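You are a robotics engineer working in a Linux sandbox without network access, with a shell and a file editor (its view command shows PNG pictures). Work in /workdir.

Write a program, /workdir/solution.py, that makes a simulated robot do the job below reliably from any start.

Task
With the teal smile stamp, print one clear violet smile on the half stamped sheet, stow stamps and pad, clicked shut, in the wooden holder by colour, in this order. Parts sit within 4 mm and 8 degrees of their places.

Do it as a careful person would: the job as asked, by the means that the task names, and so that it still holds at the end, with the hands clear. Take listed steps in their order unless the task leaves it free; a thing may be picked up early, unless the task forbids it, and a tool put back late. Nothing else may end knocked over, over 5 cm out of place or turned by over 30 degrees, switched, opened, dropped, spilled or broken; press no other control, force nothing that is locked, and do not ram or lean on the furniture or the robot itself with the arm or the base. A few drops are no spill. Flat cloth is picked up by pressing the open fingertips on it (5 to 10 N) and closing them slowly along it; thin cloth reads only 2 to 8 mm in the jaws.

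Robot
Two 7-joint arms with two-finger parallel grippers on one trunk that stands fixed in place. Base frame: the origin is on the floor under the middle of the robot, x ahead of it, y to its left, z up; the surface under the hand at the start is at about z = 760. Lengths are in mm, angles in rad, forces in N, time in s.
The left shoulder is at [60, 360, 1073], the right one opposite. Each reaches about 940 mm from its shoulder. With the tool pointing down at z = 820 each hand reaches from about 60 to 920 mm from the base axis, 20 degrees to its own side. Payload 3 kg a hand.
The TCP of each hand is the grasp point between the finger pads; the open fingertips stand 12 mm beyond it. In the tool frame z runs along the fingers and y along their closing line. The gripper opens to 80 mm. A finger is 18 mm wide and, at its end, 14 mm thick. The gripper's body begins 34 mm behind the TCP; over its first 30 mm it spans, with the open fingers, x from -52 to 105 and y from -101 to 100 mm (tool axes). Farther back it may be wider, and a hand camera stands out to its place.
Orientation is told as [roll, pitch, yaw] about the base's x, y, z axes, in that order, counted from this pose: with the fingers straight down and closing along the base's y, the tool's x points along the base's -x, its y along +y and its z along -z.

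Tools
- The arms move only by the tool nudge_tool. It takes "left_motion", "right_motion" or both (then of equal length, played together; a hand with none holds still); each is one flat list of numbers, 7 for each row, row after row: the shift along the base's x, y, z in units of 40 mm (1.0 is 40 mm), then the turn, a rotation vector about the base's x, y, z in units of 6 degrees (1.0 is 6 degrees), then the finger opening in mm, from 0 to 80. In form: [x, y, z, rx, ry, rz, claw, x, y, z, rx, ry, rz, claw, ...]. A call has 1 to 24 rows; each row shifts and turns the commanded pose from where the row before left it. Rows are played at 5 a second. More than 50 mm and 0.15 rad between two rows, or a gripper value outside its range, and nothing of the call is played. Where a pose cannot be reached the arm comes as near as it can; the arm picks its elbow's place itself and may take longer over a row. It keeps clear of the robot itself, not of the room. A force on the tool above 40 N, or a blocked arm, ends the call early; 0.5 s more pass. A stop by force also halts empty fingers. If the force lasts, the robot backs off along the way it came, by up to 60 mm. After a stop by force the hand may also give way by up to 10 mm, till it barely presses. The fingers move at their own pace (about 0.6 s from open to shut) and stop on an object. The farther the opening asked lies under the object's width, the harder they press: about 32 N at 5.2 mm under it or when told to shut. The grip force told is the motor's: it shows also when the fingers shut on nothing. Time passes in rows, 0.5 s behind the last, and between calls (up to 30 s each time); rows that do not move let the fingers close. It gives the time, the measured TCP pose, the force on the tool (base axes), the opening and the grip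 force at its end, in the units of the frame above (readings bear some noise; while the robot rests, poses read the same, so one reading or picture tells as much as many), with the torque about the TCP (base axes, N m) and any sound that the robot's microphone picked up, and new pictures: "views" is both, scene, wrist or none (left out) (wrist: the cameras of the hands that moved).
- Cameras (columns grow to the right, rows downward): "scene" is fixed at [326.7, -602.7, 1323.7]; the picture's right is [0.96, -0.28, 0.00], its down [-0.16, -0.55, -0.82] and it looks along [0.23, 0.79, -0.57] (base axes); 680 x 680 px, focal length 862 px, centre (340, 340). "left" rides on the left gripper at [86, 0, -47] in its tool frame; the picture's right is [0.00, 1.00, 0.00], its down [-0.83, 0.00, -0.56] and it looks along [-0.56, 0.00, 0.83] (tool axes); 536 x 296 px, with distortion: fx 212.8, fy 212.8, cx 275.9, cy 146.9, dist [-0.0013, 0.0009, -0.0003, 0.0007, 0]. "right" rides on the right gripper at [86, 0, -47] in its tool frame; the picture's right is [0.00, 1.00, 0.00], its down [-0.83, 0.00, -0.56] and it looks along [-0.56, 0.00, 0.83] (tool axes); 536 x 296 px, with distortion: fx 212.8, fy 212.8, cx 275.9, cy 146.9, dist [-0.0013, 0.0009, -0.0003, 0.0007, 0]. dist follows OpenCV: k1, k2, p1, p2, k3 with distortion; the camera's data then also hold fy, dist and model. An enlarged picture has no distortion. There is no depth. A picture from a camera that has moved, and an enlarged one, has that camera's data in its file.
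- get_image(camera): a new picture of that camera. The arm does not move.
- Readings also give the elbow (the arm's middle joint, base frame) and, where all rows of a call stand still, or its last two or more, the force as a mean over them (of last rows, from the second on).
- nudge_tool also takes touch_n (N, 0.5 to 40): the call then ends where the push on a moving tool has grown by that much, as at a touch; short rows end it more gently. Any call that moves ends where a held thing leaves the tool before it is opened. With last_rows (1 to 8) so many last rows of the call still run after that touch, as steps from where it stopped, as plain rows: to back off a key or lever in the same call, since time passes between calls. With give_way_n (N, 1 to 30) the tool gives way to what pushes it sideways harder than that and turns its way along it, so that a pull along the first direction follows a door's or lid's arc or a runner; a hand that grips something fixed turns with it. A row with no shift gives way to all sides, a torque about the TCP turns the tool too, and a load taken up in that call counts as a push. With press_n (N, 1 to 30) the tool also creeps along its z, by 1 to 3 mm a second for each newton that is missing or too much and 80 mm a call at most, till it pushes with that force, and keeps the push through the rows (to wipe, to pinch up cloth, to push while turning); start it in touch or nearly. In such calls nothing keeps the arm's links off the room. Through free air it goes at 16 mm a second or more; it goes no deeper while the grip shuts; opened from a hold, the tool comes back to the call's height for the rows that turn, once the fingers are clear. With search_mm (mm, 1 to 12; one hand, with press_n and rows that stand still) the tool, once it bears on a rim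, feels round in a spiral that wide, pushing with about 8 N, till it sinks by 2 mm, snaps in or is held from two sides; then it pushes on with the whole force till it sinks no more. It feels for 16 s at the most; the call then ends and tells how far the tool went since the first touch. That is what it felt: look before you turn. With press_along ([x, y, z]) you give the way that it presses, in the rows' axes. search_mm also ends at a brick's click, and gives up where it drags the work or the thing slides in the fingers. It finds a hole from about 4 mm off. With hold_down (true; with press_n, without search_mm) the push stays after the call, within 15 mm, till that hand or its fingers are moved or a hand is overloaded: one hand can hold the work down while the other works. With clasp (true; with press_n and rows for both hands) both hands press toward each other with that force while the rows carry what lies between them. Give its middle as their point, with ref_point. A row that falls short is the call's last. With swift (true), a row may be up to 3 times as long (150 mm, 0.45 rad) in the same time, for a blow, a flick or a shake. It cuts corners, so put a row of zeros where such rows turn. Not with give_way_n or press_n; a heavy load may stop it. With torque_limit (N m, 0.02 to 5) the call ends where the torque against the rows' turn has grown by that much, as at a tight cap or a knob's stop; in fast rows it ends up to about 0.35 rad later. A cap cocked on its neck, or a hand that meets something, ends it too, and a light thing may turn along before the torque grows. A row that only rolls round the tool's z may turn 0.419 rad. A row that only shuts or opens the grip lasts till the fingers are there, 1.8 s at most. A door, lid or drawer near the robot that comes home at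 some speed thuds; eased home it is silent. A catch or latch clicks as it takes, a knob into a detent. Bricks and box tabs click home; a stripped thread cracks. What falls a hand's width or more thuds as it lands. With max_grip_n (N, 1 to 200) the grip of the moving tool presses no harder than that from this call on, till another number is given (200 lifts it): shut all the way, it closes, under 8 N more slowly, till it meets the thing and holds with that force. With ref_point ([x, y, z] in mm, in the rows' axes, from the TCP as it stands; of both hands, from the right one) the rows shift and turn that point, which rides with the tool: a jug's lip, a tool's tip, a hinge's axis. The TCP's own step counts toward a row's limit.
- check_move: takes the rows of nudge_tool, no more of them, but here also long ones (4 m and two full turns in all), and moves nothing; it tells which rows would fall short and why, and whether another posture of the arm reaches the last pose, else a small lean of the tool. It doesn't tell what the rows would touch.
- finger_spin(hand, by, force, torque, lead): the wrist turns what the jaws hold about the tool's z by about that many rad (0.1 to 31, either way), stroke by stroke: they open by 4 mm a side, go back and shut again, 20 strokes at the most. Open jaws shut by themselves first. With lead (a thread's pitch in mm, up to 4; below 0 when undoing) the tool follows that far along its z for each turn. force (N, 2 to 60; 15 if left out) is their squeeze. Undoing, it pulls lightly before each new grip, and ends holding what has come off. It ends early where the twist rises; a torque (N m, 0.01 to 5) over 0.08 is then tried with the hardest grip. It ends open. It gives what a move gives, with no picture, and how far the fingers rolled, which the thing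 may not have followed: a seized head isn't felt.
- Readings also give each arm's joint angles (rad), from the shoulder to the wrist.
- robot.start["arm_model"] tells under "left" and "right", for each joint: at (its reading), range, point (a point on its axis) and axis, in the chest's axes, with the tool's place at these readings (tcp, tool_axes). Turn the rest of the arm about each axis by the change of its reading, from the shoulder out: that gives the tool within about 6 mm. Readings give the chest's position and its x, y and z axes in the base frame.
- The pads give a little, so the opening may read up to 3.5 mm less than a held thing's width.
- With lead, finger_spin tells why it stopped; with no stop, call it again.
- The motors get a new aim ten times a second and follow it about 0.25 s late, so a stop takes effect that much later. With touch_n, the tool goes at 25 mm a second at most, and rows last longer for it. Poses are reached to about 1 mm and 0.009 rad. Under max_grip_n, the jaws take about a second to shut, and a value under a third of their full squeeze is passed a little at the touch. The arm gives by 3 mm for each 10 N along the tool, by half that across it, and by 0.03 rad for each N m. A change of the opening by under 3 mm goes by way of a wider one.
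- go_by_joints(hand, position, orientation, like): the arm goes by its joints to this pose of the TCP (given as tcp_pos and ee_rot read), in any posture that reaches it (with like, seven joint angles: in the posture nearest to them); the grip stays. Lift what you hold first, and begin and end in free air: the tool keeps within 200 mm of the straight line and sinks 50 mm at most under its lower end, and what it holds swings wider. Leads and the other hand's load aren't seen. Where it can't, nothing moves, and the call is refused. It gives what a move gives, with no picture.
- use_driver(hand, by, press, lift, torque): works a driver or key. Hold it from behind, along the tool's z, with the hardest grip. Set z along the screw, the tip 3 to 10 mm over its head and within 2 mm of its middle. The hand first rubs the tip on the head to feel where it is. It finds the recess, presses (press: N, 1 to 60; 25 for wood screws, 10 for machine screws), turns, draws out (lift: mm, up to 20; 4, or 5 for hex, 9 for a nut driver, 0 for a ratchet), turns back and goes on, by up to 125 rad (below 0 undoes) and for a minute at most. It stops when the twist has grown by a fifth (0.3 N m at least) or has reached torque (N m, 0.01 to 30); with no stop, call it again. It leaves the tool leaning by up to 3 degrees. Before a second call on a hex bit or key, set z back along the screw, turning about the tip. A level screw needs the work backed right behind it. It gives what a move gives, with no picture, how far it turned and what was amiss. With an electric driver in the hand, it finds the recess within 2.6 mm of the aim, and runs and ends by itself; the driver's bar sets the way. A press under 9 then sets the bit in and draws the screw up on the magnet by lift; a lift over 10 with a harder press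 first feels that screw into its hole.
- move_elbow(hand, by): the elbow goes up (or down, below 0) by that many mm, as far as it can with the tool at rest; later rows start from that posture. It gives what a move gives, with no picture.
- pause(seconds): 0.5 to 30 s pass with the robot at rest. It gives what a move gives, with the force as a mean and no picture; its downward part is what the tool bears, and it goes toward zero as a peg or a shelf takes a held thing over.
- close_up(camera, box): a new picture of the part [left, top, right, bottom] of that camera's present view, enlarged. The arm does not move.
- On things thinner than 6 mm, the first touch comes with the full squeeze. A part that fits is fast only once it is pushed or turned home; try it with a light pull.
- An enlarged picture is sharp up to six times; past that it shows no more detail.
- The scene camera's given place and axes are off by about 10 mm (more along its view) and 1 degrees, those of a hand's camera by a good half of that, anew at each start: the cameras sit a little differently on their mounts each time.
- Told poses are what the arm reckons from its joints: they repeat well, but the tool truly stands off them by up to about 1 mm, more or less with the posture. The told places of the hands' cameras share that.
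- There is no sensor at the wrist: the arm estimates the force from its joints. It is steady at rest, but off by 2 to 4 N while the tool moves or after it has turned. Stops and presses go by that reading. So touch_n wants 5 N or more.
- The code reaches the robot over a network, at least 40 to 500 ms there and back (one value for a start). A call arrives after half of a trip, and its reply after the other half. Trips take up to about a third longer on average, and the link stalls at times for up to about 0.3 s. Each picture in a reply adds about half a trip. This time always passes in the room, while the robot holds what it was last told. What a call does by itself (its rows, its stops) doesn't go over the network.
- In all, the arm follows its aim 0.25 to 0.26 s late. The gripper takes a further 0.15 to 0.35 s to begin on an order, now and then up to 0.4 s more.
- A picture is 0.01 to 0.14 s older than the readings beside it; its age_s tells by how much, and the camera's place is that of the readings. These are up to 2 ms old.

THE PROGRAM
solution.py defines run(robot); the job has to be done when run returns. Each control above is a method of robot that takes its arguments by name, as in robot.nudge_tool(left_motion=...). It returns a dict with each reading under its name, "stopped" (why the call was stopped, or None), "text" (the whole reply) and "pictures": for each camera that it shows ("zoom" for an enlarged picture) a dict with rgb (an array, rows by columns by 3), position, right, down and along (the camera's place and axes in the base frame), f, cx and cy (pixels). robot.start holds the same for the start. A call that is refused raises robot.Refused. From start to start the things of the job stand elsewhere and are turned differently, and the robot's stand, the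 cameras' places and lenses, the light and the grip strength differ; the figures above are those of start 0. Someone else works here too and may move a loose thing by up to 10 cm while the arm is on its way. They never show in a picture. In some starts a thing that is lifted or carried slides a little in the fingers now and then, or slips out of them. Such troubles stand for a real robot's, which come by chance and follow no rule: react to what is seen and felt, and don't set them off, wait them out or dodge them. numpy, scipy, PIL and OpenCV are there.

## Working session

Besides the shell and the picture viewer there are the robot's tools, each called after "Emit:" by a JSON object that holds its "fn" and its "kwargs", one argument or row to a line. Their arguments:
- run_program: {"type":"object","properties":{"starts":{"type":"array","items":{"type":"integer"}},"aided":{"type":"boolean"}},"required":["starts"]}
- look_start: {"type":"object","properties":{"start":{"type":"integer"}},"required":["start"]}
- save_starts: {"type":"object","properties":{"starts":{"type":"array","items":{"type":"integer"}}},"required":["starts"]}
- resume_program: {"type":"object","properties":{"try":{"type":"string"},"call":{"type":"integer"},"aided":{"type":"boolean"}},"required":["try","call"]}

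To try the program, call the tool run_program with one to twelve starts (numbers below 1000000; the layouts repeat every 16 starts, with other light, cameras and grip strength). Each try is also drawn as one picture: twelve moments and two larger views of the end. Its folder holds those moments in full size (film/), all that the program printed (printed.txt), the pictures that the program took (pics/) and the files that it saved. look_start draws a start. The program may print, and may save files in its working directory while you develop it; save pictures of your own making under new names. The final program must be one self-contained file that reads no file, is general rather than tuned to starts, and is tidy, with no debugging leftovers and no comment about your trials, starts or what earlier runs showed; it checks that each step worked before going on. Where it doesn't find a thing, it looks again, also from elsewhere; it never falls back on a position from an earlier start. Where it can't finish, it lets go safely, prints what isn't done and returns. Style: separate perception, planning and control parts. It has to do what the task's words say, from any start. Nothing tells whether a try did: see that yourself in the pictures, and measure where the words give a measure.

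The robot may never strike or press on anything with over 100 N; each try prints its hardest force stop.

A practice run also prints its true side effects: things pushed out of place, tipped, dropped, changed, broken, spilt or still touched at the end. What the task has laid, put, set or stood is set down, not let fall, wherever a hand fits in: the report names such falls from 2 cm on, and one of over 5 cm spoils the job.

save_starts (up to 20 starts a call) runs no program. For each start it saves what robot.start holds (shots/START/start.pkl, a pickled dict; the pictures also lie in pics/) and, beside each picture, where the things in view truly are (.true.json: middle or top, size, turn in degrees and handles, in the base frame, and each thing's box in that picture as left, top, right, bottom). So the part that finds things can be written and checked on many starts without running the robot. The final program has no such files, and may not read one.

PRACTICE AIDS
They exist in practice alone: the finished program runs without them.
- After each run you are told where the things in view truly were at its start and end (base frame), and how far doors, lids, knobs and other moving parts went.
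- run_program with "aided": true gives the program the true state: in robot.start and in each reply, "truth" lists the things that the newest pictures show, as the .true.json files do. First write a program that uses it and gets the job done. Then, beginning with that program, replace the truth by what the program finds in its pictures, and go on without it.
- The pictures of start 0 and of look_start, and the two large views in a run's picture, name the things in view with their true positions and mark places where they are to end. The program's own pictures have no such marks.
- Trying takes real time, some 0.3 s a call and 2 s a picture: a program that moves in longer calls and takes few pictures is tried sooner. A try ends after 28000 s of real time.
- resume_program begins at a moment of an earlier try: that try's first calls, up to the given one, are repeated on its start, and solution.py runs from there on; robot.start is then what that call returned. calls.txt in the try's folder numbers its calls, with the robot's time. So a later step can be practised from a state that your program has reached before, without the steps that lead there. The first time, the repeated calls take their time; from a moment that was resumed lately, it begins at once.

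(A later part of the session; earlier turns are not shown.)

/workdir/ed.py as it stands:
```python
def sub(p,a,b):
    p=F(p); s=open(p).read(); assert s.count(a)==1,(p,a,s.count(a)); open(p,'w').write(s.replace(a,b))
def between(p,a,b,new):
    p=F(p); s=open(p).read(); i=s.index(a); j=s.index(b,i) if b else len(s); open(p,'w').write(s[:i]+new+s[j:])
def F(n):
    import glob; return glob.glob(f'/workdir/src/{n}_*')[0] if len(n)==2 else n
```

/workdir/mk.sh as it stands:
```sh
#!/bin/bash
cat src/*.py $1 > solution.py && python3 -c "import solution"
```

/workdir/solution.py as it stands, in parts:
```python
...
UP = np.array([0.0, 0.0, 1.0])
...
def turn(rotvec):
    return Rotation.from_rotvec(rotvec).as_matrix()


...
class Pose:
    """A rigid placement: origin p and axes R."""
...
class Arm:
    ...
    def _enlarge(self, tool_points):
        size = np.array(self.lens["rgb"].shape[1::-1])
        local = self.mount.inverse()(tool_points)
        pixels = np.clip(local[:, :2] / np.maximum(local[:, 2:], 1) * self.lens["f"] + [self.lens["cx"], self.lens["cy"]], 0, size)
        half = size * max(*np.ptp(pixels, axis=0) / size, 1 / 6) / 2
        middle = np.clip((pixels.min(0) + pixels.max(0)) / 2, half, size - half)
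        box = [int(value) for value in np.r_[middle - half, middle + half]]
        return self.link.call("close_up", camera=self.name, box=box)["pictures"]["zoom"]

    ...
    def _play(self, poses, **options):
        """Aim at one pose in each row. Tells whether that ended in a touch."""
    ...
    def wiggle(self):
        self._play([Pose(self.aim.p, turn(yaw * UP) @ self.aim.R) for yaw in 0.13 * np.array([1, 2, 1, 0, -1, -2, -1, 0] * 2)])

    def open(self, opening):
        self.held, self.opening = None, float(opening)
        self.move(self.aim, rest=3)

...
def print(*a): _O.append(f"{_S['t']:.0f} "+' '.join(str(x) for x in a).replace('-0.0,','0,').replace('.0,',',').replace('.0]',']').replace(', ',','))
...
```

View /workdir/v/z.png

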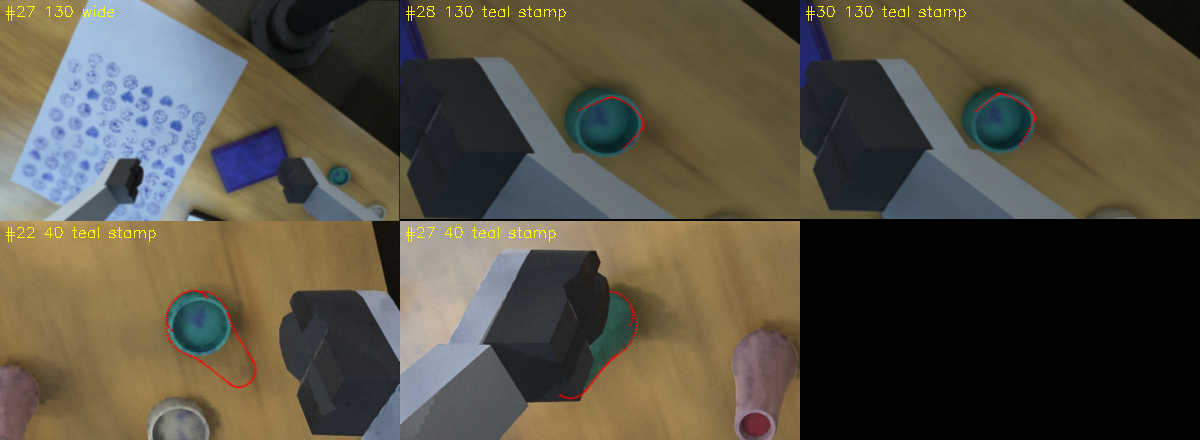

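```bash
cd /workdir; ./mk.sh; cat src/00_head.py; sed -n 1,247p src/25_things.py; awk 'length>125{print FILENAME": "FNR": "length}' src/*.py; python3 - <<'E'
import ast,re,collections
s=open('solution.py').read(); t=ast.parse(s)
names=[n.name for n in ast.walk(t) if isinstance(n,(ast.FunctionDef,ast.ClassDef))]+[n.id for n in ast.walk(t) if isinstance(n,ast.Name) and isinstance(n.ctx,ast.Store)]+[n.attr for n in ast.walk(t) if isinstance(n,ast.Attribute) and isinstance(n.ctx,ast.Store)]+[a.asname or a.name for n in ast.walk(t) if isinstance(n,(ast.Import,ast.ImportFrom)) for a in n.names]
print('once:',[n for n in set(names) if len(re.findall(r'\b'+re.escape(n)+r'\b',s))<2])
for f in ast.walk(t):
    if isinstance(f,ast.FunctionDef):
        used={n.id for n in ast.walk(f) if isinstance(n,ast.Name) and isinstance(n.ctx,ast.Load)}
        un=[a.arg for a in f.args.args if a.arg not in used and a.arg not in('self','cls')]+[n.id for n in ast.walk(f) if isinstance(n,ast.Name) and isinstance(n.ctx,ast.Store) and n.id not in used and n.id!='_']
        if un: print(f.name,un)
print([l.strip() for l in s.split('\n') if '#' in l and not re.match(r'\s*# (----|====)',l)])
print(re.findall(r'.*(?:truth|open\(["\']|pickle|trial|debug).*',s))
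E
```

```text
"""Print a violet smile with the teal stamp, shut stamps and pad, and stow them in the holder.

The hands' cameras find each thing by its colours and fit its shape to the picture's edges. A planner picks arm, grip
and path. Each place is looked at again before a hand comes down on it, and each step is checked and, if need be, redone.

The parts of this file: geometry, perception, planning, control, skills and the job itself.
Lengths are in mm and angles in rad, unless a name or a comment says degrees.
"""
import copy
import itertools
from collections import Counter, namedtuple
from contextlib import suppress
from functools import cached_property, partial

import cv2
import numpy as np
from scipy.spatial.transform import Rotation

# ======================================================================================
# Geometry
# ======================================================================================

UP = np.array([0.0, 0.0, 1.0])
FINGERS_DOWN = np.diag([-1.0, 1.0, -1.0])


def unit(v):
    return v / np.maximum(np.linalg.norm(v, axis=-1, keepdims=True), 1e-9)


def turn(rotvec):
    return Rotation.from_rotvec(rotvec).as_matrix()


def turn_between(first, second):
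    """The rotation vector, in base axes, that takes the first orientation to the second."""
    return Rotation.from_matrix(second @ np.swapaxes(first, -1, -2)).as_rotvec()


def wrap(angle, period=2 * np.pi):
    return (angle + period / 2) % period - period / 2


def tool_axes(yaw, lean):
    """Axes of a tool that faces along yaw; with lean > 0 its fingers point away from its camera."""
    return turn([0, 0, yaw]) @ turn([0, -lean, 0]) @ FINGERS_DOWN


class Pose:
    """A rigid placement: origin p and axes R."""

    def __init__(self, p=(0, 0, 0), R=None):
        self.p = np.array(p, float)
        self.R = np.eye(3) if R is None else np.array(R, float)

    @staticmethod
    def flat(x, y, z, yaw=0.0):
        return Pose([x, y, z], turn([0, 0, yaw]))

    def __matmul__(self, other):
        return Pose(self.p + self.R @ other.p, self.R @ other.R)

    def __call__(self, points):
        return np.asarray(points, float) @ self.R.T + self.p

    def inverse(self):
        return Pose(-self.R.T @ self.p, self.R.T)

    def shifted(self, shift):
        return Pose(self.p + shift, self.R)

    def raised(self, height):
        return self.shifted(height * UP)

    def at_height(self, z):
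        return self.raised(z - self.p[2])

    def turned_about(self, point, rotvec):
        return Pose(point, turn(rotvec)) @ self.shifted(-np.asarray(point))

    @property
    def yaw(self):
        return np.arctan2(self.R[1, 0], self.R[0, 0])

    @property
    def tilt(self):
        return np.arccos(np.clip(self.R[2, 2], -1, 1))

    @property
    def lying(self):
        return self.tilt > 0.8


def grid(xs, ys, zs):
    return np.stack(np.meshgrid(xs, ys, zs, indexing="ij"), -1).reshape(-1, 3).astype(float)


def circle(radius, z, count=8):
    angles = np.arange(count) * 2 * np.pi / count
    return np.stack([radius * np.cos(angles), radius * np.sin(angles), np.full(count, z)], 1)


def both_ways(half):
    return -half, half


# ======================================================================================
# Perception: the things of the job and the search for them
# ======================================================================================

# marks: (paint, points) that show this paint; border: points beside the thing that do not show the first paint;
# symmetry: the turn about the upright after which it looks nearly the same, 0 for a round thing;
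# cue: two sets of points that look alike only when the thing is taken the right way round;
# plain: whether the first paint alone gives its outline.
Looks = namedtuple("Looks", "shape marks border symmetry cue plain", defaults=[None, False])

SURE, LIKELY, PLAUSIBLE = 0.8, 0.64, 0.5


def stamp_looks(colour, shape):
    body = np.vstack([circle(9, 10), circle(3, 22, 3), circle(3, 32, 3)])
    return Looks(shape, [(colour, body)], circle(19, 10), 0)


def cover_looks(colour):
    return Looks(COVER, [(colour, circle(9.5, 4))], circle(18, 4), 0)


def box_looks(shape, paint, x, y, middle, cue=None, plain=False):
    inner, outer = (rectangle(x + margin, y + margin, middle).points for margin in both_ways(5))
    return Looks(shape, [(paint, inner)], outer, np.pi, cue, plain)


LID_LOOKS = box_looks(LID, "white", 47, 29, 11 * UP,
                      [grid(both_ways(49.5), [y - 1, y, y + 1], [1.2, 2.4]) for y in (-26, -20)])
PAD_LOOKS = box_looks(PAD, "violet", 48, 32, 7 * UP,
                      [grid(np.linspace(-38, 38, 30), [y - 0.7, y, y + 0.7], [FELT_TOP]) for y in (25.2, 20.5)], True)
SHUT_PAD_LOOKS = box_looks(SHUT_PAD, "white", 47, 29, LID_SEAT(11 * UP))
SHEET_LOOKS = Looks(SHEET, [("paper", rectangle(141, 98, 0, 50).points)], rectangle(156, 112, 0, 50).points, np.pi)
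HOLDER_LOOKS = Looks(HOLDER, [("violet", FRAME(grid(np.linspace(-52, 52, 7), both_ways(36), [4])))]
                     + [(colour, ring(circle(16.6, 6))) for colour, ring in RINGS.items()],
                     FRAME(rectangle(36, 20, 4 * UP).points), 2 * np.pi)


class Thing:
    """A thing of the job: how it looks and where it was last seen. Riders are things that sit on it."""

    def __init__(self, name, looks, pose=None):
        self.name, self.looks, self.shape = name, looks, looks.shape
        self.pose, self.lost_at, self.riders = pose, None, {}

    def put(self, pose):
        self.pose, self.lost_at = pose, None
        for rider, offset in self.riders.items():
            rider.put(pose @ offset)

    def lose(self, place):
        self.pose, self.lost_at = None, np.array([*place[:2], TABLE_TOP])

    @property
    def fallen(self):
        """Whether it is small enough to fall, and is either lost or not flat on the table."""
        flat = self.pose is not None and self.pose.tilt < 0.02 and self.pose.p[2] < TABLE_TOP + 1
        return self.shape.foot_radius < 70 and not flat and (self.pose is not None or self.lost_at is not None)

    def rests(self):
        """How it may rest, against the table's top: once fallen, it may lie on its side or on something else."""
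        if not self.fallen:
            return [Pose()]
        ways = [Pose(), self.shape.tipped(LYING)] if self.shape.height > 2 * self.shape.foot_radius else [Pose()]
        return [way.raised(level) for level in (0, FELT_TOP, BOARD_TOP, BOARD_TOP + 6.5) for way in ways]


def level_grid(frame, xs, ys):
    return frame(grid(xs, ys, [0])).reshape(len(xs), len(ys), 3)


def end_of_wood(view):
    """The square corner at the table's level that has the most wood just inside its two edges and the least beyond."""
    xs, ys = np.arange(150, 1100, 4.0), np.arange(-700, 1000, 4.0)
    tone = view.paint("wood") * view.tones[..., 1]
    wood = np.float32(tone > 0.5 * np.median(np.r_[tone[tone > 0.5], 1])) * view.free
    x, y = np.meshgrid(np.arange(-400, 401, 4), np.arange(-400, 401, 4), indexing="ij")
    inward = np.minimum(x, -y)
    worth = np.select([inward > 12, inward > 0, inward > -16, (x > 0) | (inward > -60)], [0, 1, -1.5, -0.5]).astype(np.float32)
    corners = []
    for yaw in np.radians(np.arange(-24, 24.1, 1)):
        frame = Pose.flat(0, 0, TABLE_TOP, yaw)
        from_above = view.sample(wood, view.project(level_grid(frame, xs, ys)))
        scores = cv2.filter2D(from_above, -1, worth, borderType=cv2.BORDER_CONSTANT)
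        i, j = np.unravel_index(scores.argmax(), scores.shape)
        corners.append((scores.max(), frame @ Pose([xs[i], ys[j], 0])))
    return max(corners, key=lambda entry: entry[0])[1]


def find_corner(view):
    """The table's front corner at the wall (x runs into the table, y into the wall), or None."""
    fit = fit_shape([view], TABLE_CORNER, end_of_wood(view), [9, 9, 0.01, 1e-4, 1e-4, 0.03], (8, 6, 4, 2))
    beyond = (grid([-20], np.arange(-400, 0, 20), [0]), grid(np.arange(0, 400, 20), [20], [0]))
    both_edges = all(view.shows(fit.pose(points)).mean() > 0.35 for points in beyond)
    return fit.pose if both_edges and fit.support > 0.62 else None


def colour_match(view, looks, pose):
    """From 0 to 1: how well the picture shows the thing's colours where they belong at this pose."""
    shares = []
    for paint, points in looks.marks:
        points = pose(points)[view.shows(pose(points))]
        if len(points):
            shares.append(view.sample(view.paint(paint), view.project(points)).mean())
    return np.mean(shares) if shares else 0.0


def poses_by_colour(view, looks, corner, rest):
    """The poses on the table, best first, at which the picture shows the thing's colours."""
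    cell, rim = 3.0, 66
    xs, ys = np.arange(0, TABLE_DEPTH, cell), np.arange(-900, 0, cell)
    maps, weight = {}, 1 if looks.symmetry else view.standing_out

    def share(paint, points):
        total = np.zeros((len(xs), len(ys)), np.float32)
        for i, j, k in np.round(points / cell).astype(int):
            if (paint, k) not in maps:
                cells = level_grid(corner.raised(k * cell), xs, ys)
                match = view.sample(weight * view.paint(paint), view.project(cells))
                maps[paint, k] = np.pad(match * view.shows(cells), rim)
            total += maps[paint, k][rim + i:rim + i + len(xs), rim + j:rim + j + len(ys)]
        return total / len(points)

    period = 2 * np.pi if rest.tilt > 0.1 else looks.symmetry
    turns = [Pose.flat(0, 0, 0, yaw) @ rest for yaw in np.arange(0, max(period, 0.01), 7 / looks.shape.radius)]
    scores = np.array([np.mean([share(paint, pose(points)) for paint, points in looks.marks], 0)
                       - 0.7 * share(looks.marks[0][0], pose(looks.border)) for pose in turns])
    scores = np.array([cv2.blur(score, (3, 3)) for score in scores])
    best, poses = scores.max(0), []
    while len(poses) < 6 and best.max() > 0.15:
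        i, j = np.unravel_index(best.argmax(), best.shape)
        poses.append(corner @ turns[scores[:, i, j].argmax()].shifted([xs[i], ys[j], 0]))
        cv2.circle(best, (int(j), int(i)), int(max(20, 0.5 * looks.shape.radius) / cell), 0, -1)
    return poses


def poses_by_outline(view, looks, corner, rest):
    """The poses on the bare table, best first, at which the picture shows the outline of a small round thing."""
    if rest(looks.shape.hull)[:, 2].min() > 1:
        return []
    tiles = corner(grid(np.arange(20, TABLE_DEPTH, 44), np.arange(-880, 0, 44), [0]))
    yaws = np.arange(0, 2 * np.pi, 0.63) if rest.tilt > 0.1 else [0]
    poses = [Pose.flat(*tile, yaw) @ rest for tile in tiles[view.shows(tiles)] for yaw in yaws]
    return [pose for score, pose in slide_to_edges(view, looks.shape, poses, 24) if score > 0.22]


def promise(view, looks, pose):
    """A rough score for ranking the guesses from a wide picture."""
    return best_shift(view, looks.shape, pose, 6)[1] + colour_match(view, looks, pose)


def in_plain_sight(view, shape, pose):
    """Whether the picture shows most of a thing at this pose, and not at a grazing angle."""
    return view.trace(shape, pose)[3] > 0.55 and unit(view.pose.p - pose.p)[2] > 0.42


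def right_way_round(view, looks, pose):
    """The pose, or the pose turned by half a turn where the picture clearly shows the thing that way round."""
    if looks.symmetry != np.pi:
        return pose
    ways = [pose, pose.turned_about(pose(looks.marks[0][1].mean(0)), np.pi * pose.R[:, 2])]
    if looks.cue is None:
        kept, flipped = (backing(view, looks.shape, way) for way in ways)
        return ways[int(flipped > kept + 0.05)]
    unlike = []
    for way in ways:
        shown = view.shows(way(looks.cue[0])) & view.shows(way(looks.cue[1]))
        if shown.mean() < 0.3:
            return pose
        first, second = (np.log(view.sample(view.tones, view.project(way(points[shown])))[0] + 0.05).mean(0)
                         for points in looks.cue)
        change = first - second
        unlike.append(np.ptp(change) + 0.3 * abs(change.mean()))
    return ways[int(unlike[0] > 1.6 * unlike[1] + 0.04)]


def fit_askew(view, shape, level):
    """The pose of a thing that may rest on something else: that of the level fit, unless another fits far better."""
    starts = [level.pose.turned_about(level.pose(shape.middle), tip).raised(height)
              for tip in circle(0.15, 0, 4) for height in (-3, 5)]
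    fits = [fit_shape([view], shape, start, [8, 8, 5, 0.15, 0.15, 0.15], (7, 5, 3, 2, 1.2, 0.7, 0.4)) for start in starts]
    best = max(fits, key=lambda fit: fit.support)
    heights = best.pose(shape.hull)[:, 2]
    differs = np.abs(heights - level.pose(shape.hull)[:, 2]).max() > 4
    fits_well = best.support > level.support + 0.15 and backing(view, shape, best.pose) > SURE
    return best.pose if differs and fits_well and -4 < heights.min() - TABLE_TOP < 30 else level.pose


def fit_label(view, shape, pose):
    """The best fit near this pose of a thing with a label, whose edges lie close beside the thing's own."""
    starts = [pose] + [pose.shifted(shift) for shift in circle(2, 0, 6)]
    fits = [fit_shape([view], shape, start, [6, 6, 2, 1e-4, 1e-4, 3.0 / shape.radius]) for start in starts]
    best = max(fits, key=lambda fit: fit.support + backing(view, shape, fit.pose))
    return best._replace(pose=best.pose.at_height(pose.p[2]))


def recognise(view, looks, guess, fallen):
    """The pose near the guess that fits a close-up best, and from 0 to 1 how well. A fallen thing may lie askew."""
    shape = looks.shape
    swing = 3.0 / shape.radius if looks.symmetry or guess.lying else 0.0
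    yaws = np.arange(0, 2 * np.pi, 0.14) if guess.lying else np.unique(swing * np.linspace(-3, 3, 13))
    guesses = [guess.turned_about(guess(shape.middle), yaw * UP) for yaw in yaws]
    start = slide_to_edges(view, shape, guesses, 12 if guess.lying else 7)[0][1]
    fit = fit_shape([view], shape, start, [6, 6, 0.01, 1e-4, 1e-4, swing + 1e-6])
    if shape.label and not fallen and np.linalg.norm(view.pose.p - fit.pose.p) < 240:
        fit = fit_label(view, shape, fit.pose)
    pose = fit_askew(view, shape, fit) if fallen and swing and fit.support < SURE else fit.pose
    if colour_match(view, looks, pose) < 0.5:
        return pose, 0.0
    return right_way_round(view, looks, pose), backing(view, shape, pose)


def pin_down(view, looks, pose):
    """The pose of a plain thing, shifted to fit the part of its outline that a very near picture shows."""
    silhouette = view.silhouette(looks.marks[0][0])
    fit = fit_shape([silhouette], looks.shape, pose, [3, 3, 0.01, 1e-4, 1e-4, 1e-4], (5, 5, 3, 2))
    return fit.pose if fit.seen > 0.1 and fit.support > 0.5 else pose


def fit_in_hand(view, shape, grip, down, doubt):
    """How a held thing sits in the fingers, from a close-up in the tool frame; None if that is not to be made out."""
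    kept = fit_shape([view], shape, grip, [0.3, 0.05, 0.3, 1e-4, 1e-4, 1e-4], (1.0, 0.6, 0.4))
    if not doubt and backing(view, shape, kept.pose) > 0.7 and shape.displacement(grip, kept.pose) < 1.5:
        return grip
    slides = [grip.turned_about([0, 0, 8], [0, pitch, 0]).shifted(depth * down + [aside, 0, 0])
              for depth, aside, pitch in grid(np.arange(-2, 19, 2), [-2, 0, 2], np.linspace(-0.6, 0.6, 13))]
    slides.sort(key=lambda slide: -best_shift(view, shape, slide, 1.2)[1])
    fits = [fit_shape([view], shape, slide, [1, 0.1, 1, 0.005, 0.03, 0.002], (2, 1.2, 0.7, 0.4)) for slide in slides[:8]]
    best = max(fits, key=lambda fit: fit.support - 0.003 * shape.displacement(grip, fit.pose))
    if best.support < kept.support + 0.12 or shape.displacement(grip, best.pose) < 1.5:
        return grip if backing(view, shape, kept.pose) > PLAUSIBLE else None
    return best.pose if backing(view, shape, best.pose) > LIKELY else None


def ink_map(view, frame, xs, ys):
    """On a grid in this frame: how much bluer than the paper around it each cell is, and whether it is in view."""
    cells = level_grid(frame, xs, ys)
    tones = np.log(view.sample(view.tones, view.project(cells)) + 0.05)
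    shown = view.shows(cells)
    blueness = np.where(shown, np.maximum(tones[..., 2] - tones[..., 1], -0.1), 9).astype(np.float32)
    size = int(24 / (xs[1] - xs[0])) | 1
    paper = cv2.morphologyEx(cv2.medianBlur(blueness, 5), cv2.MORPH_OPEN, np.ones((size, size), np.uint8))
    return np.where(shown, blueness - paper, 0), shown


src/25_things.py: 81: 127
src/40_control.py: 97: 131
src/40_control.py: 219: 127
once: ['__call__', '__matmul__']
edges ['eye']
['# Geometry', '# Perception: shapes', '# Perception: pictures and the fitting of shapes to them', "# For each paint: its range of redness, of blueness, and its least brightness against the picture's median.", '# Perception: the things of the job and the search for them', '# marks: (paint, points) that show this paint; border: points beside the thing that do not show the first paint;', '# symmetry: the turn about the upright after which it looks nearly the same, 0 for a round thing;', '# cue: two sets of points that look alike only when the thing is taken the right way round;', '# plain: whether the first paint alone gives its outline.', '# Planning: the arms', '# Planning: grips, postures and paths', '# A site is where a handled thing is to be picked or put: any of the goals will do, each at its price.', '# The hand looks at the target first, comes loaded or empty, and needs room for the opening.', '# Control', '# Skills: finding, taking and bringing things', "# Places to look at, from the table's corner; then the camera's distance, and the tool's yaw in degrees.", 'other.pose = None  # It may have been mistaken for its look-alike.', '# The job', "NO_PRINT, CLEAR_PRINT = 0.12, (0.3, 0.62)  # Inked shares of the stamp's foot."]
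[]
```

```bash
cd /workdir; cat > /tmp/e2.py <<'E'
from ed import *
sub('25','''    worth = np.select([inward > 12, inward > 0, inward > -16, (x > 0) | (inward > -60)], [0, 1, -1.5, -0.5]).astype(np.float32)
''','''    zones = [inward > 12, inward > 0, inward > -16, (x > 0) | (inward > -60)]
    worth = np.select(zones, [0, 1, -1.5, -0.5]).astype(np.float32)
''')
sub('40','''        pixels = np.clip(local[:, :2] / np.maximum(local[:, 2:], 1) * self.lens["f"] + [self.lens["cx"], self.lens["cy"]], 0, size)
''','''        slopes = local[:, :2] / np.maximum(local[:, 2:], 1)
        pixels = np.clip(slopes * self.lens["f"] + [self.lens["cx"], self.lens["cy"]], 0, size)
''')
sub('40','''        self._play([Pose(self.aim.p, turn(yaw * UP) @ self.aim.R) for yaw in 0.13 * np.array([1, 2, 1, 0, -1, -2, -1, 0] * 2)])
''','''        """Turn the hand to and fro about the upright before it looks again."""
        yaws = 0.13 * np.array([1, 2, 1, 0, -1, -2, -1, 0] * 2)
        self._play([Pose(self.aim.p, turn(yaw * UP) @ self.aim.R) for yaw in yaws])
''')
E
PYTHONPATH=. python3 /tmp/e2.py; ./mk.sh; tail -15 solution.py; rm -rf /tmp/src_f; cp -r src /tmp/src_f; md5sum solution.py
```

```text
            except Trouble as trouble:
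                print(f"{name}: {trouble}")
                failures[name] += trouble.attempts
                self.worker.recover(regrip=failures[name] % 2 == 0)


def run(robot):
    job = Job(robot)
    try:
        job.work()
    finally:
        if job.worker.room.corner is not None:
            job.worker.withdraw()
        if job.open_steps():
            print("not done:", ", ".join(job.open_steps()))
b2d42d6af687205d8c963748c8ec1b5c  solution.py
```

Emit:
{"fn": "run_program", "kwargs": {
  "starts": [246,247,248,249,250,251,252,253,254,255,256,257]
}}

```text
start 246: the program ran to its end; ended at 409 s after 346 calls; force stops 0; side effects: none; picture: runs/068_start246/film.png
truly, at the start (base frame, mm): teal smile stamp middle [732.0, 11.0, 780.0], turned -91.0 degrees; half stamped sheet middle [673.0, -241.0, 760.0], its own corners [[513.0, -155.0, 760.0], [539.0, -364.0, 760.0], [834.0, -327.0, 760.0], [808.0, -119.0, 761.0]], 100% lying open; wooden stamp holder middle [763.0, 157.0, 774.0], turned -47.0 degrees; violet ink pad middle [583.0, -57.0, 766.0], turned -92.0 degrees; cover of the teal stamp middle [568.0, 40.0, 763.0], turned -104.0 degrees; cover of the pink stamp middle [586.0, 256.0, 763.0], turned 118.0 degrees; cover of the cream stamp middle [595.0, 121.0, 763.0], turned -109.0 degrees; lid of the violet ink pad middle [786.0, -68.0, 766.0], turned -105.0 degrees; pink wink stamp middle [669.0, 25.0, 780.0], turned -5.0 degrees; cream heart stamp middle [828.0, 12.0, 780.0], turned 94.0 degrees
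truly, at the end (base frame, mm): teal smile stamp middle [760.0, 90.0, 802.0], turned -49.0 degrees; half stamped sheet middle [673.0, -241.0, 760.0], its own corners [[513.0, -155.0, 760.0], [539.0, -364.0, 760.0], [834.0, -327.0, 760.0], [808.0, -119.0, 761.0]], 100% lying open; wooden stamp holder middle [764.0, 155.0, 774.0], turned -48.0 degrees; violet ink pad middle [740.0, 180.0, 786.0], turned -48.0 degrees; cover of the teal stamp middle [760.0, 90.0, 783.0], turned -63.0 degrees; cover of the pink stamp middle [795.0, 121.0, 783.0], turned 88.0 degrees; cover of the cream stamp middle [829.0, 151.0, 783.0], turned 147.0 degrees; lid of the violet ink pad middle [742.0, 178.0, 790.0], turned -48.0 degrees; pink wink stamp middle [795.0, 121.0, 802.0], turned 73.0 degrees; cream heart stamp middle [829.0, 151.0, 802.0], turned 170.0 degrees
done: find a blank place
done: ink the teal stamp
done: print the smile
done: check the print
done: shut the teal stamp
done: stow the teal stamp
done: shut the pink stamp
done: stow the pink stamp
done: shut the cream stamp
done: stow the cream stamp
shut the pad: the robot refused go_by_joints: it found no way there; nothing moved
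done: shut the pad
done: stow the pad
done: check the holder

start 247: the program ran to its end; ended at 531 s after 351 calls; force stops 0; side effects: none; picture: runs/068_start247/film.png
truly, at the start (base frame, mm): teal smile stamp middle [754.0, -72.0, 780.0], turned -86.0 degrees; half stamped sheet middle [673.0, -341.0, 760.0], its own corners [[513.0, -255.0, 760.0], [539.0, -464.0, 760.0], [834.0, -427.0, 760.0], [808.0, -219.0, 761.0]], 100% lying open; wooden stamp holder middle [717.0, 141.0, 774.0], turned 128.0 degrees; violet ink pad middle [607.0, -150.0, 766.0], turned -95.0 degrees; cover of the teal stamp middle [544.0, -67.0, 763.0], turned 114.0 degrees; cover of the pink stamp middle [558.0, 126.0, 763.0], turned 139.0 degrees; cover of the cream stamp middle [545.0, 17.0, 763.0], turned -161.0 degrees; lid of the violet ink pad middle [812.0, -150.0, 766.0], turned -103.0 degrees; pink wink stamp middle [696.0, -58.0, 780.0], turned 9.0 degrees; cream heart stamp middle [848.0, -41.0, 780.0], turned -140.0 degrees
truly, at the end (base frame, mm): teal smile stamp middle [725.0, 205.0, 802.0], turned -16.0 degrees; half stamped sheet middle [674.0, -341.0, 760.0], its own corners [[514.0, -255.0, 760.0], [539.0, -463.0, 760.0], [834.0, -427.0, 760.0], [809.0, -219.0, 761.0]], 100% lying open; wooden stamp holder middle [717.0, 141.0, 774.0], turned 128.0 degrees; violet ink pad middle [739.0, 114.0, 786.0], turned 128.0 degrees; cover of the teal stamp middle [725.0, 205.0, 783.0], turned -130.0 degrees; cover of the pink stamp middle [689.0, 177.0, 783.0], turned 166.0 degrees; cover of the cream stamp middle [652.0, 148.0, 783.0], turned -112.0 degrees; lid of the violet ink pad middle [737.0, 116.0, 790.0], turned 128.0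 degrees; pink wink stamp middle [689.0, 177.0, 802.0], turned 69.0 degrees; cream heart stamp middle [652.0, 148.0, 802.0], turned -80.0 degrees
done: find a blank place
done: ink the teal stamp
done: print the smile
done: check the print
done: shut the teal stamp
done: stow the teal stamp
done: shut the pink stamp
done: stow the pink stamp
done: shut the cream stamp
done: stow the cream stamp
done: shut the pad
done: stow the pad
done: check the holder

start 248: the program ran to its end; ended at 457 s after 327 calls; force stops 0; side effects: none; picture: runs/068_start248/film.png
truly, at the start (base frame, mm): teal smile stamp middle [771.0, 66.0, 780.0], turned -151.0 degrees; half stamped sheet middle [623.0, -191.0, 760.0], its own corners [[463.0, -105.0, 760.0], [489.0, -314.0, 760.0], [784.0, -277.0, 760.0], [758.0, -69.0, 761.0]], 100% lying open; wooden stamp holder middle [677.0, 186.0, 774.0], turned -92.0 degrees; violet ink pad middle [573.0, 3.0, 766.0], turned -96.0 degrees; cover of the teal stamp middle [513.0, 88.0, 763.0], turned -110.0 degrees; cover of the pink stamp middle [490.0, 243.0, 763.0], turned -123.0 degrees; cover of the cream stamp middle [510.0, 160.0, 763.0], turned -11.0 degrees; lid of the violet ink pad middle [754.0, -6.0, 766.0], turned -81.0 degrees; pink wink stamp middle [638.0, 68.0, 780.0], turned -4.0 degrees; cream heart stamp middle [859.0, 185.0, 780.0], turned 56.0 degrees
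truly, at the end (base frame, mm): teal smile stamp middle [629.0, 141.0, 802.0], turned -122.0 degrees; half stamped sheet middle [623.0, -191.0, 760.0], its own corners [[463.0, -105.0, 760.0], [489.0, -314.0, 760.0], [784.0, -277.0, 760.0], [758.0, -69.0, 761.0]], 100% lying open; wooden stamp holder middle [677.0, 185.0, 774.0], turned -92.0 degrees; violet ink pad middle [677.0, 219.0, 787.0], turned -92.0 degrees; cover of the teal stamp middle [629.0, 141.0, 783.0], turned -78.0 degrees; cover of the pink stamp middle [676.0, 139.0, 783.0], turned -103.0 degrees; cover of the cream stamp middle [721.0, 137.0, 783.0], turned 32.0 degrees; lid of the violet ink pad middle [677.0, 217.0, 792.0], turned -92.0 degrees; pink wink stamp middle [676.0, 139.0, 802.0], turned 38.0 degrees; cream heart stamp middle [721.0, 137.0, 802.0], turned -104.0 degrees
done: find a blank place
done: ink the teal stamp
done: print the smile
done: check the print
done: shut the teal stamp
done: stow the teal stamp
done: shut the pink stamp
done: stow the pink stamp
done: shut the cream stamp
done: stow the cream stamp
done: shut the pad
done: stow the pad
done: check the holder

start 249: the program ran to its end; ended at 497 s after 347 calls; force stops 0; side effects: none; picture: runs/068_start249/film.png
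truly, at the start (base frame, mm): teal smile stamp middle [749.0, -72.0, 780.0], turned -93.0 degrees; half stamped sheet middle [673.0, -341.0, 760.0], its own corners [[513.0, -255.0, 760.0], [539.0, -464.0, 760.0], [834.0, -427.0, 760.0], [808.0, -219.0, 761.0]], 100% lying open; wooden stamp holder middle [754.0, 50.0, 774.0], turned -104.0 degrees; violet ink pad middle [589.0, -144.0, 766.0], turned -93.0 degrees; cover of the teal stamp middle [605.0, -57.0, 763.0], turned -157.0 degrees; cover of the pink stamp middle [600.0, 99.0, 763.0], turned -25.0 degrees; cover of the cream stamp middle [557.0, 15.0, 763.0], turned 106.0 degrees; lid of the violet ink pad middle [735.0, -144.0, 766.0], turned -90.0 degrees; pink wink stamp middle [669.0, -74.0, 780.0], turned -53.0 degrees; cream heart stamp middle [873.0, -50.0, 780.0], turned 173.0 degrees
truly, at the end (base frame, mm): teal smile stamp middle [698.0, 17.0, 802.0], turned -19.0 degrees; half stamped sheet middle [673.0, -341.0, 760.0], its own corners [[513.0, -255.0, 760.0], [539.0, -464.0, 760.0], [834.0, -427.0, 760.0], [808.0, -219.0, 761.0]], 100% lying open; wooden stamp holder middle [754.0, 50.0, 774.0], turned -104.0 degrees; violet ink pad middle [762.0, 82.0, 786.0], turned -104.0 degrees; cover of the teal stamp middle [698.0, 17.0, 783.0], turned -82.0 degrees; cover of the pink stamp middle [743.0, 5.0, 783.0], turned -52.0 degrees; cover of the cream stamp middle [787.0, -7.0, 783.0], turned 35.0 degrees; lid of the violet ink pad middle [761.0, 80.0, 790.0], turned -104.0 degrees; pink wink stamp middle [743.0, 5.0, 802.0], turned -68.0 degrees; cream heart stamp middle [787.0, -7.0, 802.0], turned -123.0 degrees
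done: find a blank place
done: ink the teal stamp
done: print the smile
done: check the print
done: shut the teal stamp
done: stow the teal stamp
done: shut the pink stamp
done: stow the pink stamp
done: shut the cream stamp
done: stow the cream stamp
shut the pad: the pad slipped out of the fingers
done: stow the pad
done: check the holder

start 250: the program ran to its end; ended at 385 s after 331 calls; force stops 0; side effects: none; picture: runs/068_start250/film.png
truly, at the start (base frame, mm): teal smile stamp middle [741.0, 37.0, 780.0], turned -174.0 degrees; half stamped sheet middle [673.0, -241.0, 760.0], its own corners [[513.0, -155.0, 760.0], [539.0, -364.0, 760.0], [834.0, -327.0, 760.0], [808.0, -119.0, 761.0]], 100% lying open; wooden stamp holder middle [694.0, 162.0, 774.0], turned -95.0 degrees; violet ink pad middle [633.0, -59.0, 766.0], turned -105.0 degrees; cover of the teal stamp middle [596.0, 26.0, 763.0], turned -83.0 degrees; cover of the pink stamp middle [671.0, 281.0, 763.0], turned -6.0 degrees; cover of the cream stamp middle [541.0, 13.0, 763.0], turned 55.0 degrees; lid of the violet ink pad middle [789.0, -59.0, 766.0], turned -99.0 degrees; pink wink stamp middle [683.0, 44.0, 780.0], turned 17.0 degrees; cream heart stamp middle [813.0, 57.0, 780.0], turned 179.0 degrees
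truly, at the end (base frame, mm): teal smile stamp middle [645.0, 120.0, 802.0], turned -89.0 degrees; half stamped sheet middle [673.0, -241.0, 760.0], its own corners [[513.0, -155.0, 760.0], [539.0, -364.0, 760.0], [834.0, -327.0, 760.0], [808.0, -119.0, 761.0]], 100% lying open; wooden stamp holder middle [694.0, 162.0, 774.0], turned -95.0 degrees; violet ink pad middle [696.0, 196.0, 786.0], turned -94.0 degrees; cover of the teal stamp middle [645.0, 120.0, 783.0], turned 13.0 degrees; cover of the pink stamp middle [691.0, 116.0, 783.0], turned -89.0 degrees; cover of the cream stamp middle [736.0, 112.0, 783.0], turned 107.0 degrees; lid of the violet ink pad middle [696.0, 194.0, 790.0], turned -94.0 degrees; pink wink stamp middle [691.0, 116.0, 802.0], turned 46.0 degrees; cream heart stamp middle [736.0, 112.0, 802.0], turned 40.0 degrees
done: find a blank place
done: ink the teal stamp
done: print the smile
done: check the print
done: shut the teal stamp
done: stow the teal stamp
done: shut the pink stamp
done: stow the pink stamp
done: shut the cream stamp
done: stow the cream stamp
done: shut the pad
done: stow the pad
done: check the holder

start 251: the program ran to its end; ended at 456 s after 312 calls; force stops 0; side effects: none; picture: runs/068_start251/film.png
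truly, at the start (base frame, mm): teal smile stamp middle [751.0, -72.0, 780.0], turned 130.0 degrees; half stamped sheet middle [673.0, -341.0, 760.0], its own corners [[513.0, -255.0, 760.0], [539.0, -464.0, 760.0], [834.0, -427.0, 760.0], [808.0, -219.0, 761.0]], 100% lying open; wooden stamp holder middle [781.0, 81.0, 774.0], turned 90.0 degrees; violet ink pad middle [571.0, -167.0, 766.0], turned -136.0 degrees; cover of the teal stamp middle [586.0, -60.0, 763.0], turned -38.0 degrees; cover of the pink stamp middle [550.0, 147.0, 763.0], turned 96.0 degrees; cover of the cream stamp middle [585.0, 19.0, 763.0], turned -99.0 degrees; lid of the violet ink pad middle [745.0, -166.0, 766.0], turned 70.0 degrees; pink wink stamp middle [665.0, -85.0, 780.0], turned 13.0 degrees; cream heart stamp middle [875.0, -75.0, 780.0], turned -78.0 degrees
truly, at the end (base frame, mm): teal smile stamp middle [827.0, 128.0, 802.0], turned -174.0 degrees; half stamped sheet middle [673.0, -341.0, 760.0], its own corners [[513.0, -255.0, 760.0], [539.0, -464.0, 760.0], [834.0, -427.0, 760.0], [808.0, -219.0, 761.0]], 100% lying open; wooden stamp holder middle [781.0, 81.0, 774.0], turned 90.0 degrees; violet ink pad middle [570.0, -166.0, 766.0], turned -136.0 degrees; cover of the pink stamp middle [782.0, 127.0, 783.0], turned 6.0 degrees; lid of the violet ink pad middle [568.0, -168.0, 771.0], turned -136.0 degrees; pink wink stamp middle [782.0, 127.0, 802.0], turned 2.0 degrees; cream heart stamp middle [735.0, 127.0, 802.0], turned -67.0 degrees
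done: find a blank place
done: ink the teal stamp
done: print the smile
done: check the print
done: shut the teal stamp
done: stow the teal stamp
done: shut the pink stamp
done: stow the pink stamp
done: shut the cream stamp
done: stow the cream stamp
shut the pad: the pad did not click shut; it stopped -0.6 mm over its seat
shut the pad: there is no place to set the lid down
shut the pad: there is no place to set the lid down
shut the pad: there is no place to set the lid down
shut the pad: there is no place to set the lid down
shut the pad: there is no place to set the lid down
shut the pad: there is no place to set the lid down
taking the hands away: there is no place to set the lid down
taking the hands away: there is no place to set the lid down
not done: shut the pad, stow the pad, check the holder

start 252: the program ran to its end; ended at 433 s after 315 calls; force stops 0; side effects: none; picture: runs/068_start252/film.png
truly, at the start (base frame, mm): teal smile stamp middle [732.0, 208.0, 780.0], turned 91.0 degrees; half stamped sheet middle [623.0, -91.0, 760.0], its own corners [[463.0, -5.0, 760.0], [489.0, -214.0, 760.0], [784.0, -177.0, 760.0], [758.0, 31.0, 761.0]], 100% lying open; wooden stamp holder middle [710.0, 343.0, 774.0], turned -148.0 degrees; violet ink pad middle [553.0, 96.0, 766.0], turned -98.0 degrees; cover of the teal stamp middle [528.0, 169.0, 763.0], turned -170.0 degrees; cover of the pink stamp middle [497.0, 273.0, 763.0], turned -142.0 degrees; cover of the cream stamp middle [552.0, 271.0, 763.0], turned 29.0 degrees; lid of the violet ink pad middle [723.0, 112.0, 766.0], turned -89.0 degrees; pink wink stamp middle [625.0, 195.0, 780.0], turned -13.0 degrees; cream heart stamp middle [880.0, 224.0, 780.0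], turned 102.0 degrees
truly, at the end (base frame, mm): teal smile stamp middle [647.0, 358.0, 802.0], turned 168.0 degrees; half stamped sheet middle [623.0, -91.0, 760.0], its own corners [[463.0, -5.0, 760.0], [489.0, -214.0, 760.0], [784.0, -177.0, 760.0], [758.0, 31.0, 761.0]], 100% lying open; wooden stamp holder middle [710.0, 343.0, 774.0], turned -148.0 degrees; violet ink pad middle [740.0, 361.0, 786.0], turned -148.0 degrees; cover of the teal stamp middle [647.0, 358.0, 783.0], turned -81.0 degrees; cover of the pink stamp middle [671.0, 318.0, 783.0], turned -177.0 degrees; cover of the cream stamp middle [695.0, 280.0, 783.0], turned -164.0 degrees; lid of the violet ink pad middle [738.0, 360.0, 790.0], turned -148.0 degrees; pink wink stamp middle [671.0, 318.0, 802.0], turned -48.0 degrees; cream heart stamp middle [695.0, 280.0, 802.0], turned 89.0 degrees
done: find a blank place
done: ink the teal stamp
done: print the smile
done: check the print
done: shut the teal stamp
done: stow the teal stamp
done: shut the pink stamp
done: stow the pink stamp
done: shut the cream stamp
done: stow the cream stamp
done: shut the pad
done: stow the pad
done: check the holder

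start 253: the program ran to its end; ended at 540 s after 420 calls; force stops 0; side effects: none; picture: runs/068_start253/film.png
truly, at the start (base frame, mm): teal smile stamp middle [738.0, -3.0, 780.0], turned -103.0 degrees; half stamped sheet middle [673.0, -291.0, 760.0], its own corners [[513.0, -205.0, 760.0], [539.0, -414.0, 760.0], [834.0, -377.0, 760.0], [808.0, -169.0, 761.0]], 100% lying open; wooden stamp holder middle [782.0, 127.0, 774.0], turned -90.0 degrees; violet ink pad middle [585.0, -112.0, 766.0], turned -76.0 degrees; cover of the teal stamp middle [574.0, 2.0, 763.0], turned -86.0 degrees; cover of the pink stamp middle [679.0, 234.0, 763.0], turned -169.0 degrees; cover of the cream stamp middle [595.0, 46.0, 763.0], turned -91.0 degrees; lid of the violet ink pad middle [744.0, -122.0, 766.0], turned -81.0 degrees; pink wink stamp middle [659.0, 10.0, 780.0], turned 40.0 degrees; cream heart stamp middle [835.0, -40.0, 780.0], turned -140.0 degrees
truly, at the end (base frame, mm): teal smile stamp middle [736.0, 81.0, 802.0], turned 124.0 degrees; half stamped sheet middle [673.0, -291.0, 760.0], its own corners [[513.0, -205.0, 760.0], [539.0, -414.0, 760.0], [834.0, -377.0, 760.0], [808.0, -169.0, 761.0]], 100% lying open; wooden stamp holder middle [782.0, 127.0, 774.0], turned -90.0 degrees; violet ink pad middle [783.0, 162.0, 786.0], turned -90.0 degrees; cover of the teal stamp middle [736.0, 81.0, 783.0], turned -154.0 degrees; cover of the pink stamp middle [782.0, 81.0, 783.0], turned 123.0 degrees; cover of the cream stamp middle [828.0, 81.0, 783.0], turned -147.0 degrees; lid of the violet ink pad middle [783.0, 159.0, 790.0], turned -90.0 degrees; pink wink stamp middle [782.0, 81.0, 802.0], turned 40.0 degrees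; cream heart stamp middle [828.0, 81.0, 802.0], turned -85.0 degrees
done: find a blank place
done: ink the teal stamp
done: print the smile
done: check the print
done: shut the teal stamp
done: stow the teal stamp
done: shut the pink stamp
done: stow the pink stamp
done: shut the cream stamp
done: stow the cream stamp
done: shut the pad
done: stow the pad
done: check the holder

start 254: the program ran to its end; ended at 470 s after 350 calls; force stops 0; side effects: none; picture: runs/068_start254/film.png
truly, at the start (base frame, mm): teal smile stamp middle [776.0, 24.0, 780.0], turned 144.0 degrees; half stamped sheet middle [673.0, -241.0, 760.0], its own corners [[513.0, -155.0, 760.0], [539.0, -364.0, 760.0], [834.0, -327.0, 760.0], [808.0, -119.0, 761.0]], 100% lying open; wooden stamp holder middle [739.0, 178.0, 774.0], turned -104.0 degrees; violet ink pad middle [618.0, -58.0, 766.0], turned -61.0 degrees; cover of the teal stamp middle [552.0, 142.0, 763.0], turned -1.0 degrees; cover of the pink stamp middle [572.0, 277.0, 763.0], turned -13.0 degrees; cover of the cream stamp middle [612.0, 165.0, 763.0], turned -71.0 degrees; lid of the violet ink pad middle [745.0, -68.0, 766.0], turned 1.0 degrees; pink wink stamp middle [698.0, 28.0, 780.0], turned 13.0 degrees; cream heart stamp middle [882.0, 20.0, 780.0], turned 153.0 degrees
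truly, at the end (base frame, mm): teal smile stamp middle [682.0, 148.0, 802.0], turned -64.0 degrees; half stamped sheet middle [673.0, -241.0, 760.0], its own corners [[513.0, -155.0, 760.0], [539.0, -364.0, 760.0], [834.0, -327.0, 760.0], [808.0, -119.0, 761.0]], 100% lying open; wooden stamp holder middle [738.0, 181.0, 774.0], turned -104.0 degrees; violet ink pad middle [746.0, 216.0, 786.0], turned -104.0 degrees; cover of the teal stamp middle [682.0, 148.0, 783.0], turned -49.0 degrees; cover of the pink stamp middle [727.0, 136.0, 783.0], turned -72.0 degrees; cover of the cream stamp middle [772.0, 125.0, 783.0], turned -74.0 degrees; lid of the violet ink pad middle [746.0, 214.0, 790.0], turned -104.0 degrees; pink wink stamp middle [727.0, 136.0, 802.0], turned 66.0 degrees; cream heart stamp middle [772.0, 125.0, 802.0], turned -121.0 degrees
done: find a blank place
done: ink the teal stamp
done: print the smile
done: check the print
done: shut the teal stamp
done: stow the teal stamp
done: shut the pink stamp
done: stow the pink stamp
done: shut the cream stamp
done: stow the cream stamp
shut the pad: the robot refused go_by_joints: it found no way there; nothing moved
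done: shut the pad
done: stow the pad
done: check the holder

start 255: the program ran to its end; ended at 489 s after 347 calls; force stops 0; side effects: none; picture: runs/068_start255/film.png
truly, at the start (base frame, mm): teal smile stamp middle [697.0, 23.0, 780.0], turned -87.0 degrees; half stamped sheet middle [623.0, -241.0, 760.0], its own corners [[463.0, -155.0, 760.0], [489.0, -364.0, 760.0], [784.0, -327.0, 760.0], [758.0, -119.0, 761.0]], 100% lying open; wooden stamp holder middle [701.0, 230.0, 774.0], turned -10.0 degrees; violet ink pad middle [577.0, -68.0, 766.0], turned -112.0 degrees; cover of the teal stamp middle [544.0, 18.0, 763.0], turned -90.0 degrees; cover of the pink stamp middle [532.0, 209.0, 763.0], turned -99.0 degrees; cover of the cream stamp middle [551.0, 91.0, 763.0], turned -61.0 degrees; lid of the violet ink pad middle [734.0, -78.0, 766.0], turned -98.0 degrees; pink wink stamp middle [640.0, 49.0, 780.0], turned -62.0 degrees; cream heart stamp middle [753.0, 66.0, 780.0], turned -115.0 degrees
truly, at the end (base frame, mm): teal smile stamp middle [738.0, 179.0, 802.0], turned 161.0 degrees; half stamped sheet middle [623.0, -241.0, 760.0], its own corners [[463.0, -155.0, 760.0], [489.0, -364.0, 760.0], [784.0, -327.0, 760.0], [758.0, -119.0, 761.0]], 100% lying open; wooden stamp holder middle [702.0, 233.0, 774.0], turned -11.0 degrees; violet ink pad middle [670.0, 238.0, 786.0], turned -11.0 degrees; cover of the teal stamp middle [738.0, 179.0, 783.0], turned 159.0 degrees; cover of the pink stamp middle [747.0, 224.0, 783.0], turned -30.0 degrees; cover of the cream stamp middle [756.0, 269.0, 783.0], turned 29.0 degrees; lid of the violet ink pad middle [673.0, 237.0, 790.0], turned -11.0 degrees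; pink wink stamp middle [747.0, 224.0, 802.0], turned 39.0 degrees; cream heart stamp middle [756.0, 269.0, 802.0], turned -80.0 degrees
done: find a blank place
done: ink the teal stamp
done: print the smile
done: check the print
done: shut the teal stamp
done: stow the teal stamp
done: shut the pink stamp
done: stow the pink stamp
done: shut the cream stamp
done: stow the cream stamp
done: shut the pad
done: stow the pad
done: check the holder

start 256: the program ran to its end; ended at 548 s after 394 calls; force stops 0; side effects: none; picture: runs/068_start256/film.png
truly, at the start (base frame, mm): teal smile stamp middle [705.0, 24.0, 780.0], turned -113.0 degrees; half stamped sheet middle [623.0, -241.0, 760.0], its own corners [[463.0, -155.0, 760.0], [489.0, -364.0, 760.0], [784.0, -327.0, 760.0], [758.0, -119.0, 761.0]], 100% lying open; wooden stamp holder middle [682.0, 190.0, 774.0], turned -112.0 degrees; violet ink pad middle [518.0, -93.0, 766.0], turned 100.0 degrees; cover of the teal stamp middle [518.0, 15.0, 763.0], turned 7.0 degrees; cover of the pink stamp middle [505.0, 193.0, 763.0], turned 86.0 degrees; cover of the cream stamp middle [545.0, 95.0, 763.0], turned 87.0 degrees; lid of the violet ink pad middle [692.0, -47.0, 766.0], turned -102.0 degrees; pink wink stamp middle [603.0, 53.0, 780.0], turned 87.0 degrees; cream heart stamp middle [776.0, 46.0, 780.0], turned -21.0 degrees
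truly, at the end (base frame, mm): teal smile stamp middle [623.0, 165.0, 802.0], turned -51.0 degrees; half stamped sheet middle [623.0, -241.0, 760.0], its own corners [[463.0, -155.0, 760.0], [489.0, -364.0, 760.0], [784.0, -327.0, 760.0], [758.0, -119.0, 761.0]], 100% lying open; wooden stamp holder middle [682.0, 190.0, 774.0], turned -112.0 degrees; violet ink pad middle [694.0, 223.0, 786.0], turned -112.0 degrees; cover of the teal stamp middle [623.0, 165.0, 783.0], turned 74.0 degrees; cover of the pink stamp middle [665.0, 147.0, 783.0], turned 53.0 degrees; cover of the cream stamp middle [707.0, 130.0, 783.0], turned 98.0 degrees; lid of the violet ink pad middle [693.0, 220.0, 790.0], turned -112.0 degrees; pink wink stamp middle [665.0, 147.0, 802.0], turned 133.0 degrees; cream heart stamp middle [707.0, 130.0, 802.0], turned 1.0 degrees
done: find a blank place
done: ink the teal stamp
done: print the smile
done: check the print
done: shut the teal stamp
done: stow the teal stamp
done: shut the pink stamp
done: stow the pink stamp
done: shut the cream stamp
done: stow the cream stamp
shut the pad: the pad slipped out of the fingers
done: stow the pad
done: check the holder

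start 257: the program ran to its end; ended at 354 s after 316 calls; force stops 0; side effects: none; picture: runs/068_start257/film.png
truly, at the start (base frame, mm): teal smile stamp middle [789.0, -122.0, 780.0], turned -82.0 degrees; half stamped sheet middle [723.0, -391.0, 760.0], its own corners [[563.0, -305.0, 760.0], [589.0, -514.0, 760.0], [884.0, -477.0, 760.0], [858.0, -269.0, 761.0]], 100% lying open; wooden stamp holder middle [762.0, 31.0, 774.0], turned -88.0 degrees; violet ink pad middle [658.0, -233.0, 766.0], turned -78.0 degrees; cover of the teal stamp middle [657.0, -111.0, 763.0], turned -172.0 degrees; cover of the pink stamp middle [630.0, -20.0, 763.0], turned 22.0 degrees; cover of the cream stamp middle [596.0, -127.0, 763.0], turned 77.0 degrees; lid of the violet ink pad middle [798.0, -207.0, 766.0], turned -108.0 degrees; pink wink stamp middle [705.0, -129.0, 780.0], turned 40.0 degrees; cream heart stamp middle [889.0, -114.0, 780.0], turned 9.0 degrees
truly, at the end (base frame, mm): teal smile stamp middle [717.0, -17.0, 802.0], turned 10.0 degrees; half stamped sheet middle [723.0, -391.0, 760.0], its own corners [[563.0, -305.0, 760.0], [589.0, -514.0, 760.0], [884.0, -477.0, 760.0], [858.0, -269.0, 761.0]], 100% lying open; wooden stamp holder middle [762.0, 31.0, 774.0], turned -88.0 degrees; violet ink pad middle [761.0, 65.0, 786.0], turned -89.0 degrees; cover of the teal stamp middle [717.0, -17.0, 783.0], turned -69.0 degrees; cover of the pink stamp middle [763.0, -15.0, 783.0], turned 24.0 degrees; cover of the cream stamp middle [809.0, -14.0, 783.0], turned -90.0 degrees; lid of the violet ink pad middle [761.0, 62.0, 790.0], turned -88.0 degrees; pink wink stamp middle [763.0, -15.0, 802.0], turned 53.0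 degrees; cream heart stamp middle [809.0, -14.0, 802.0], turned 33.0 degrees
done: find a blank place
done: ink the teal stamp
done: print the smile
done: check the print
done: shut the teal stamp
done: stow the teal stamp
done: shut the pink stamp
done: stow the pink stamp
done: shut the cream stamp
done: stow the cream stamp
done: shut the pad
done: stow the pad
done: check the holder
```

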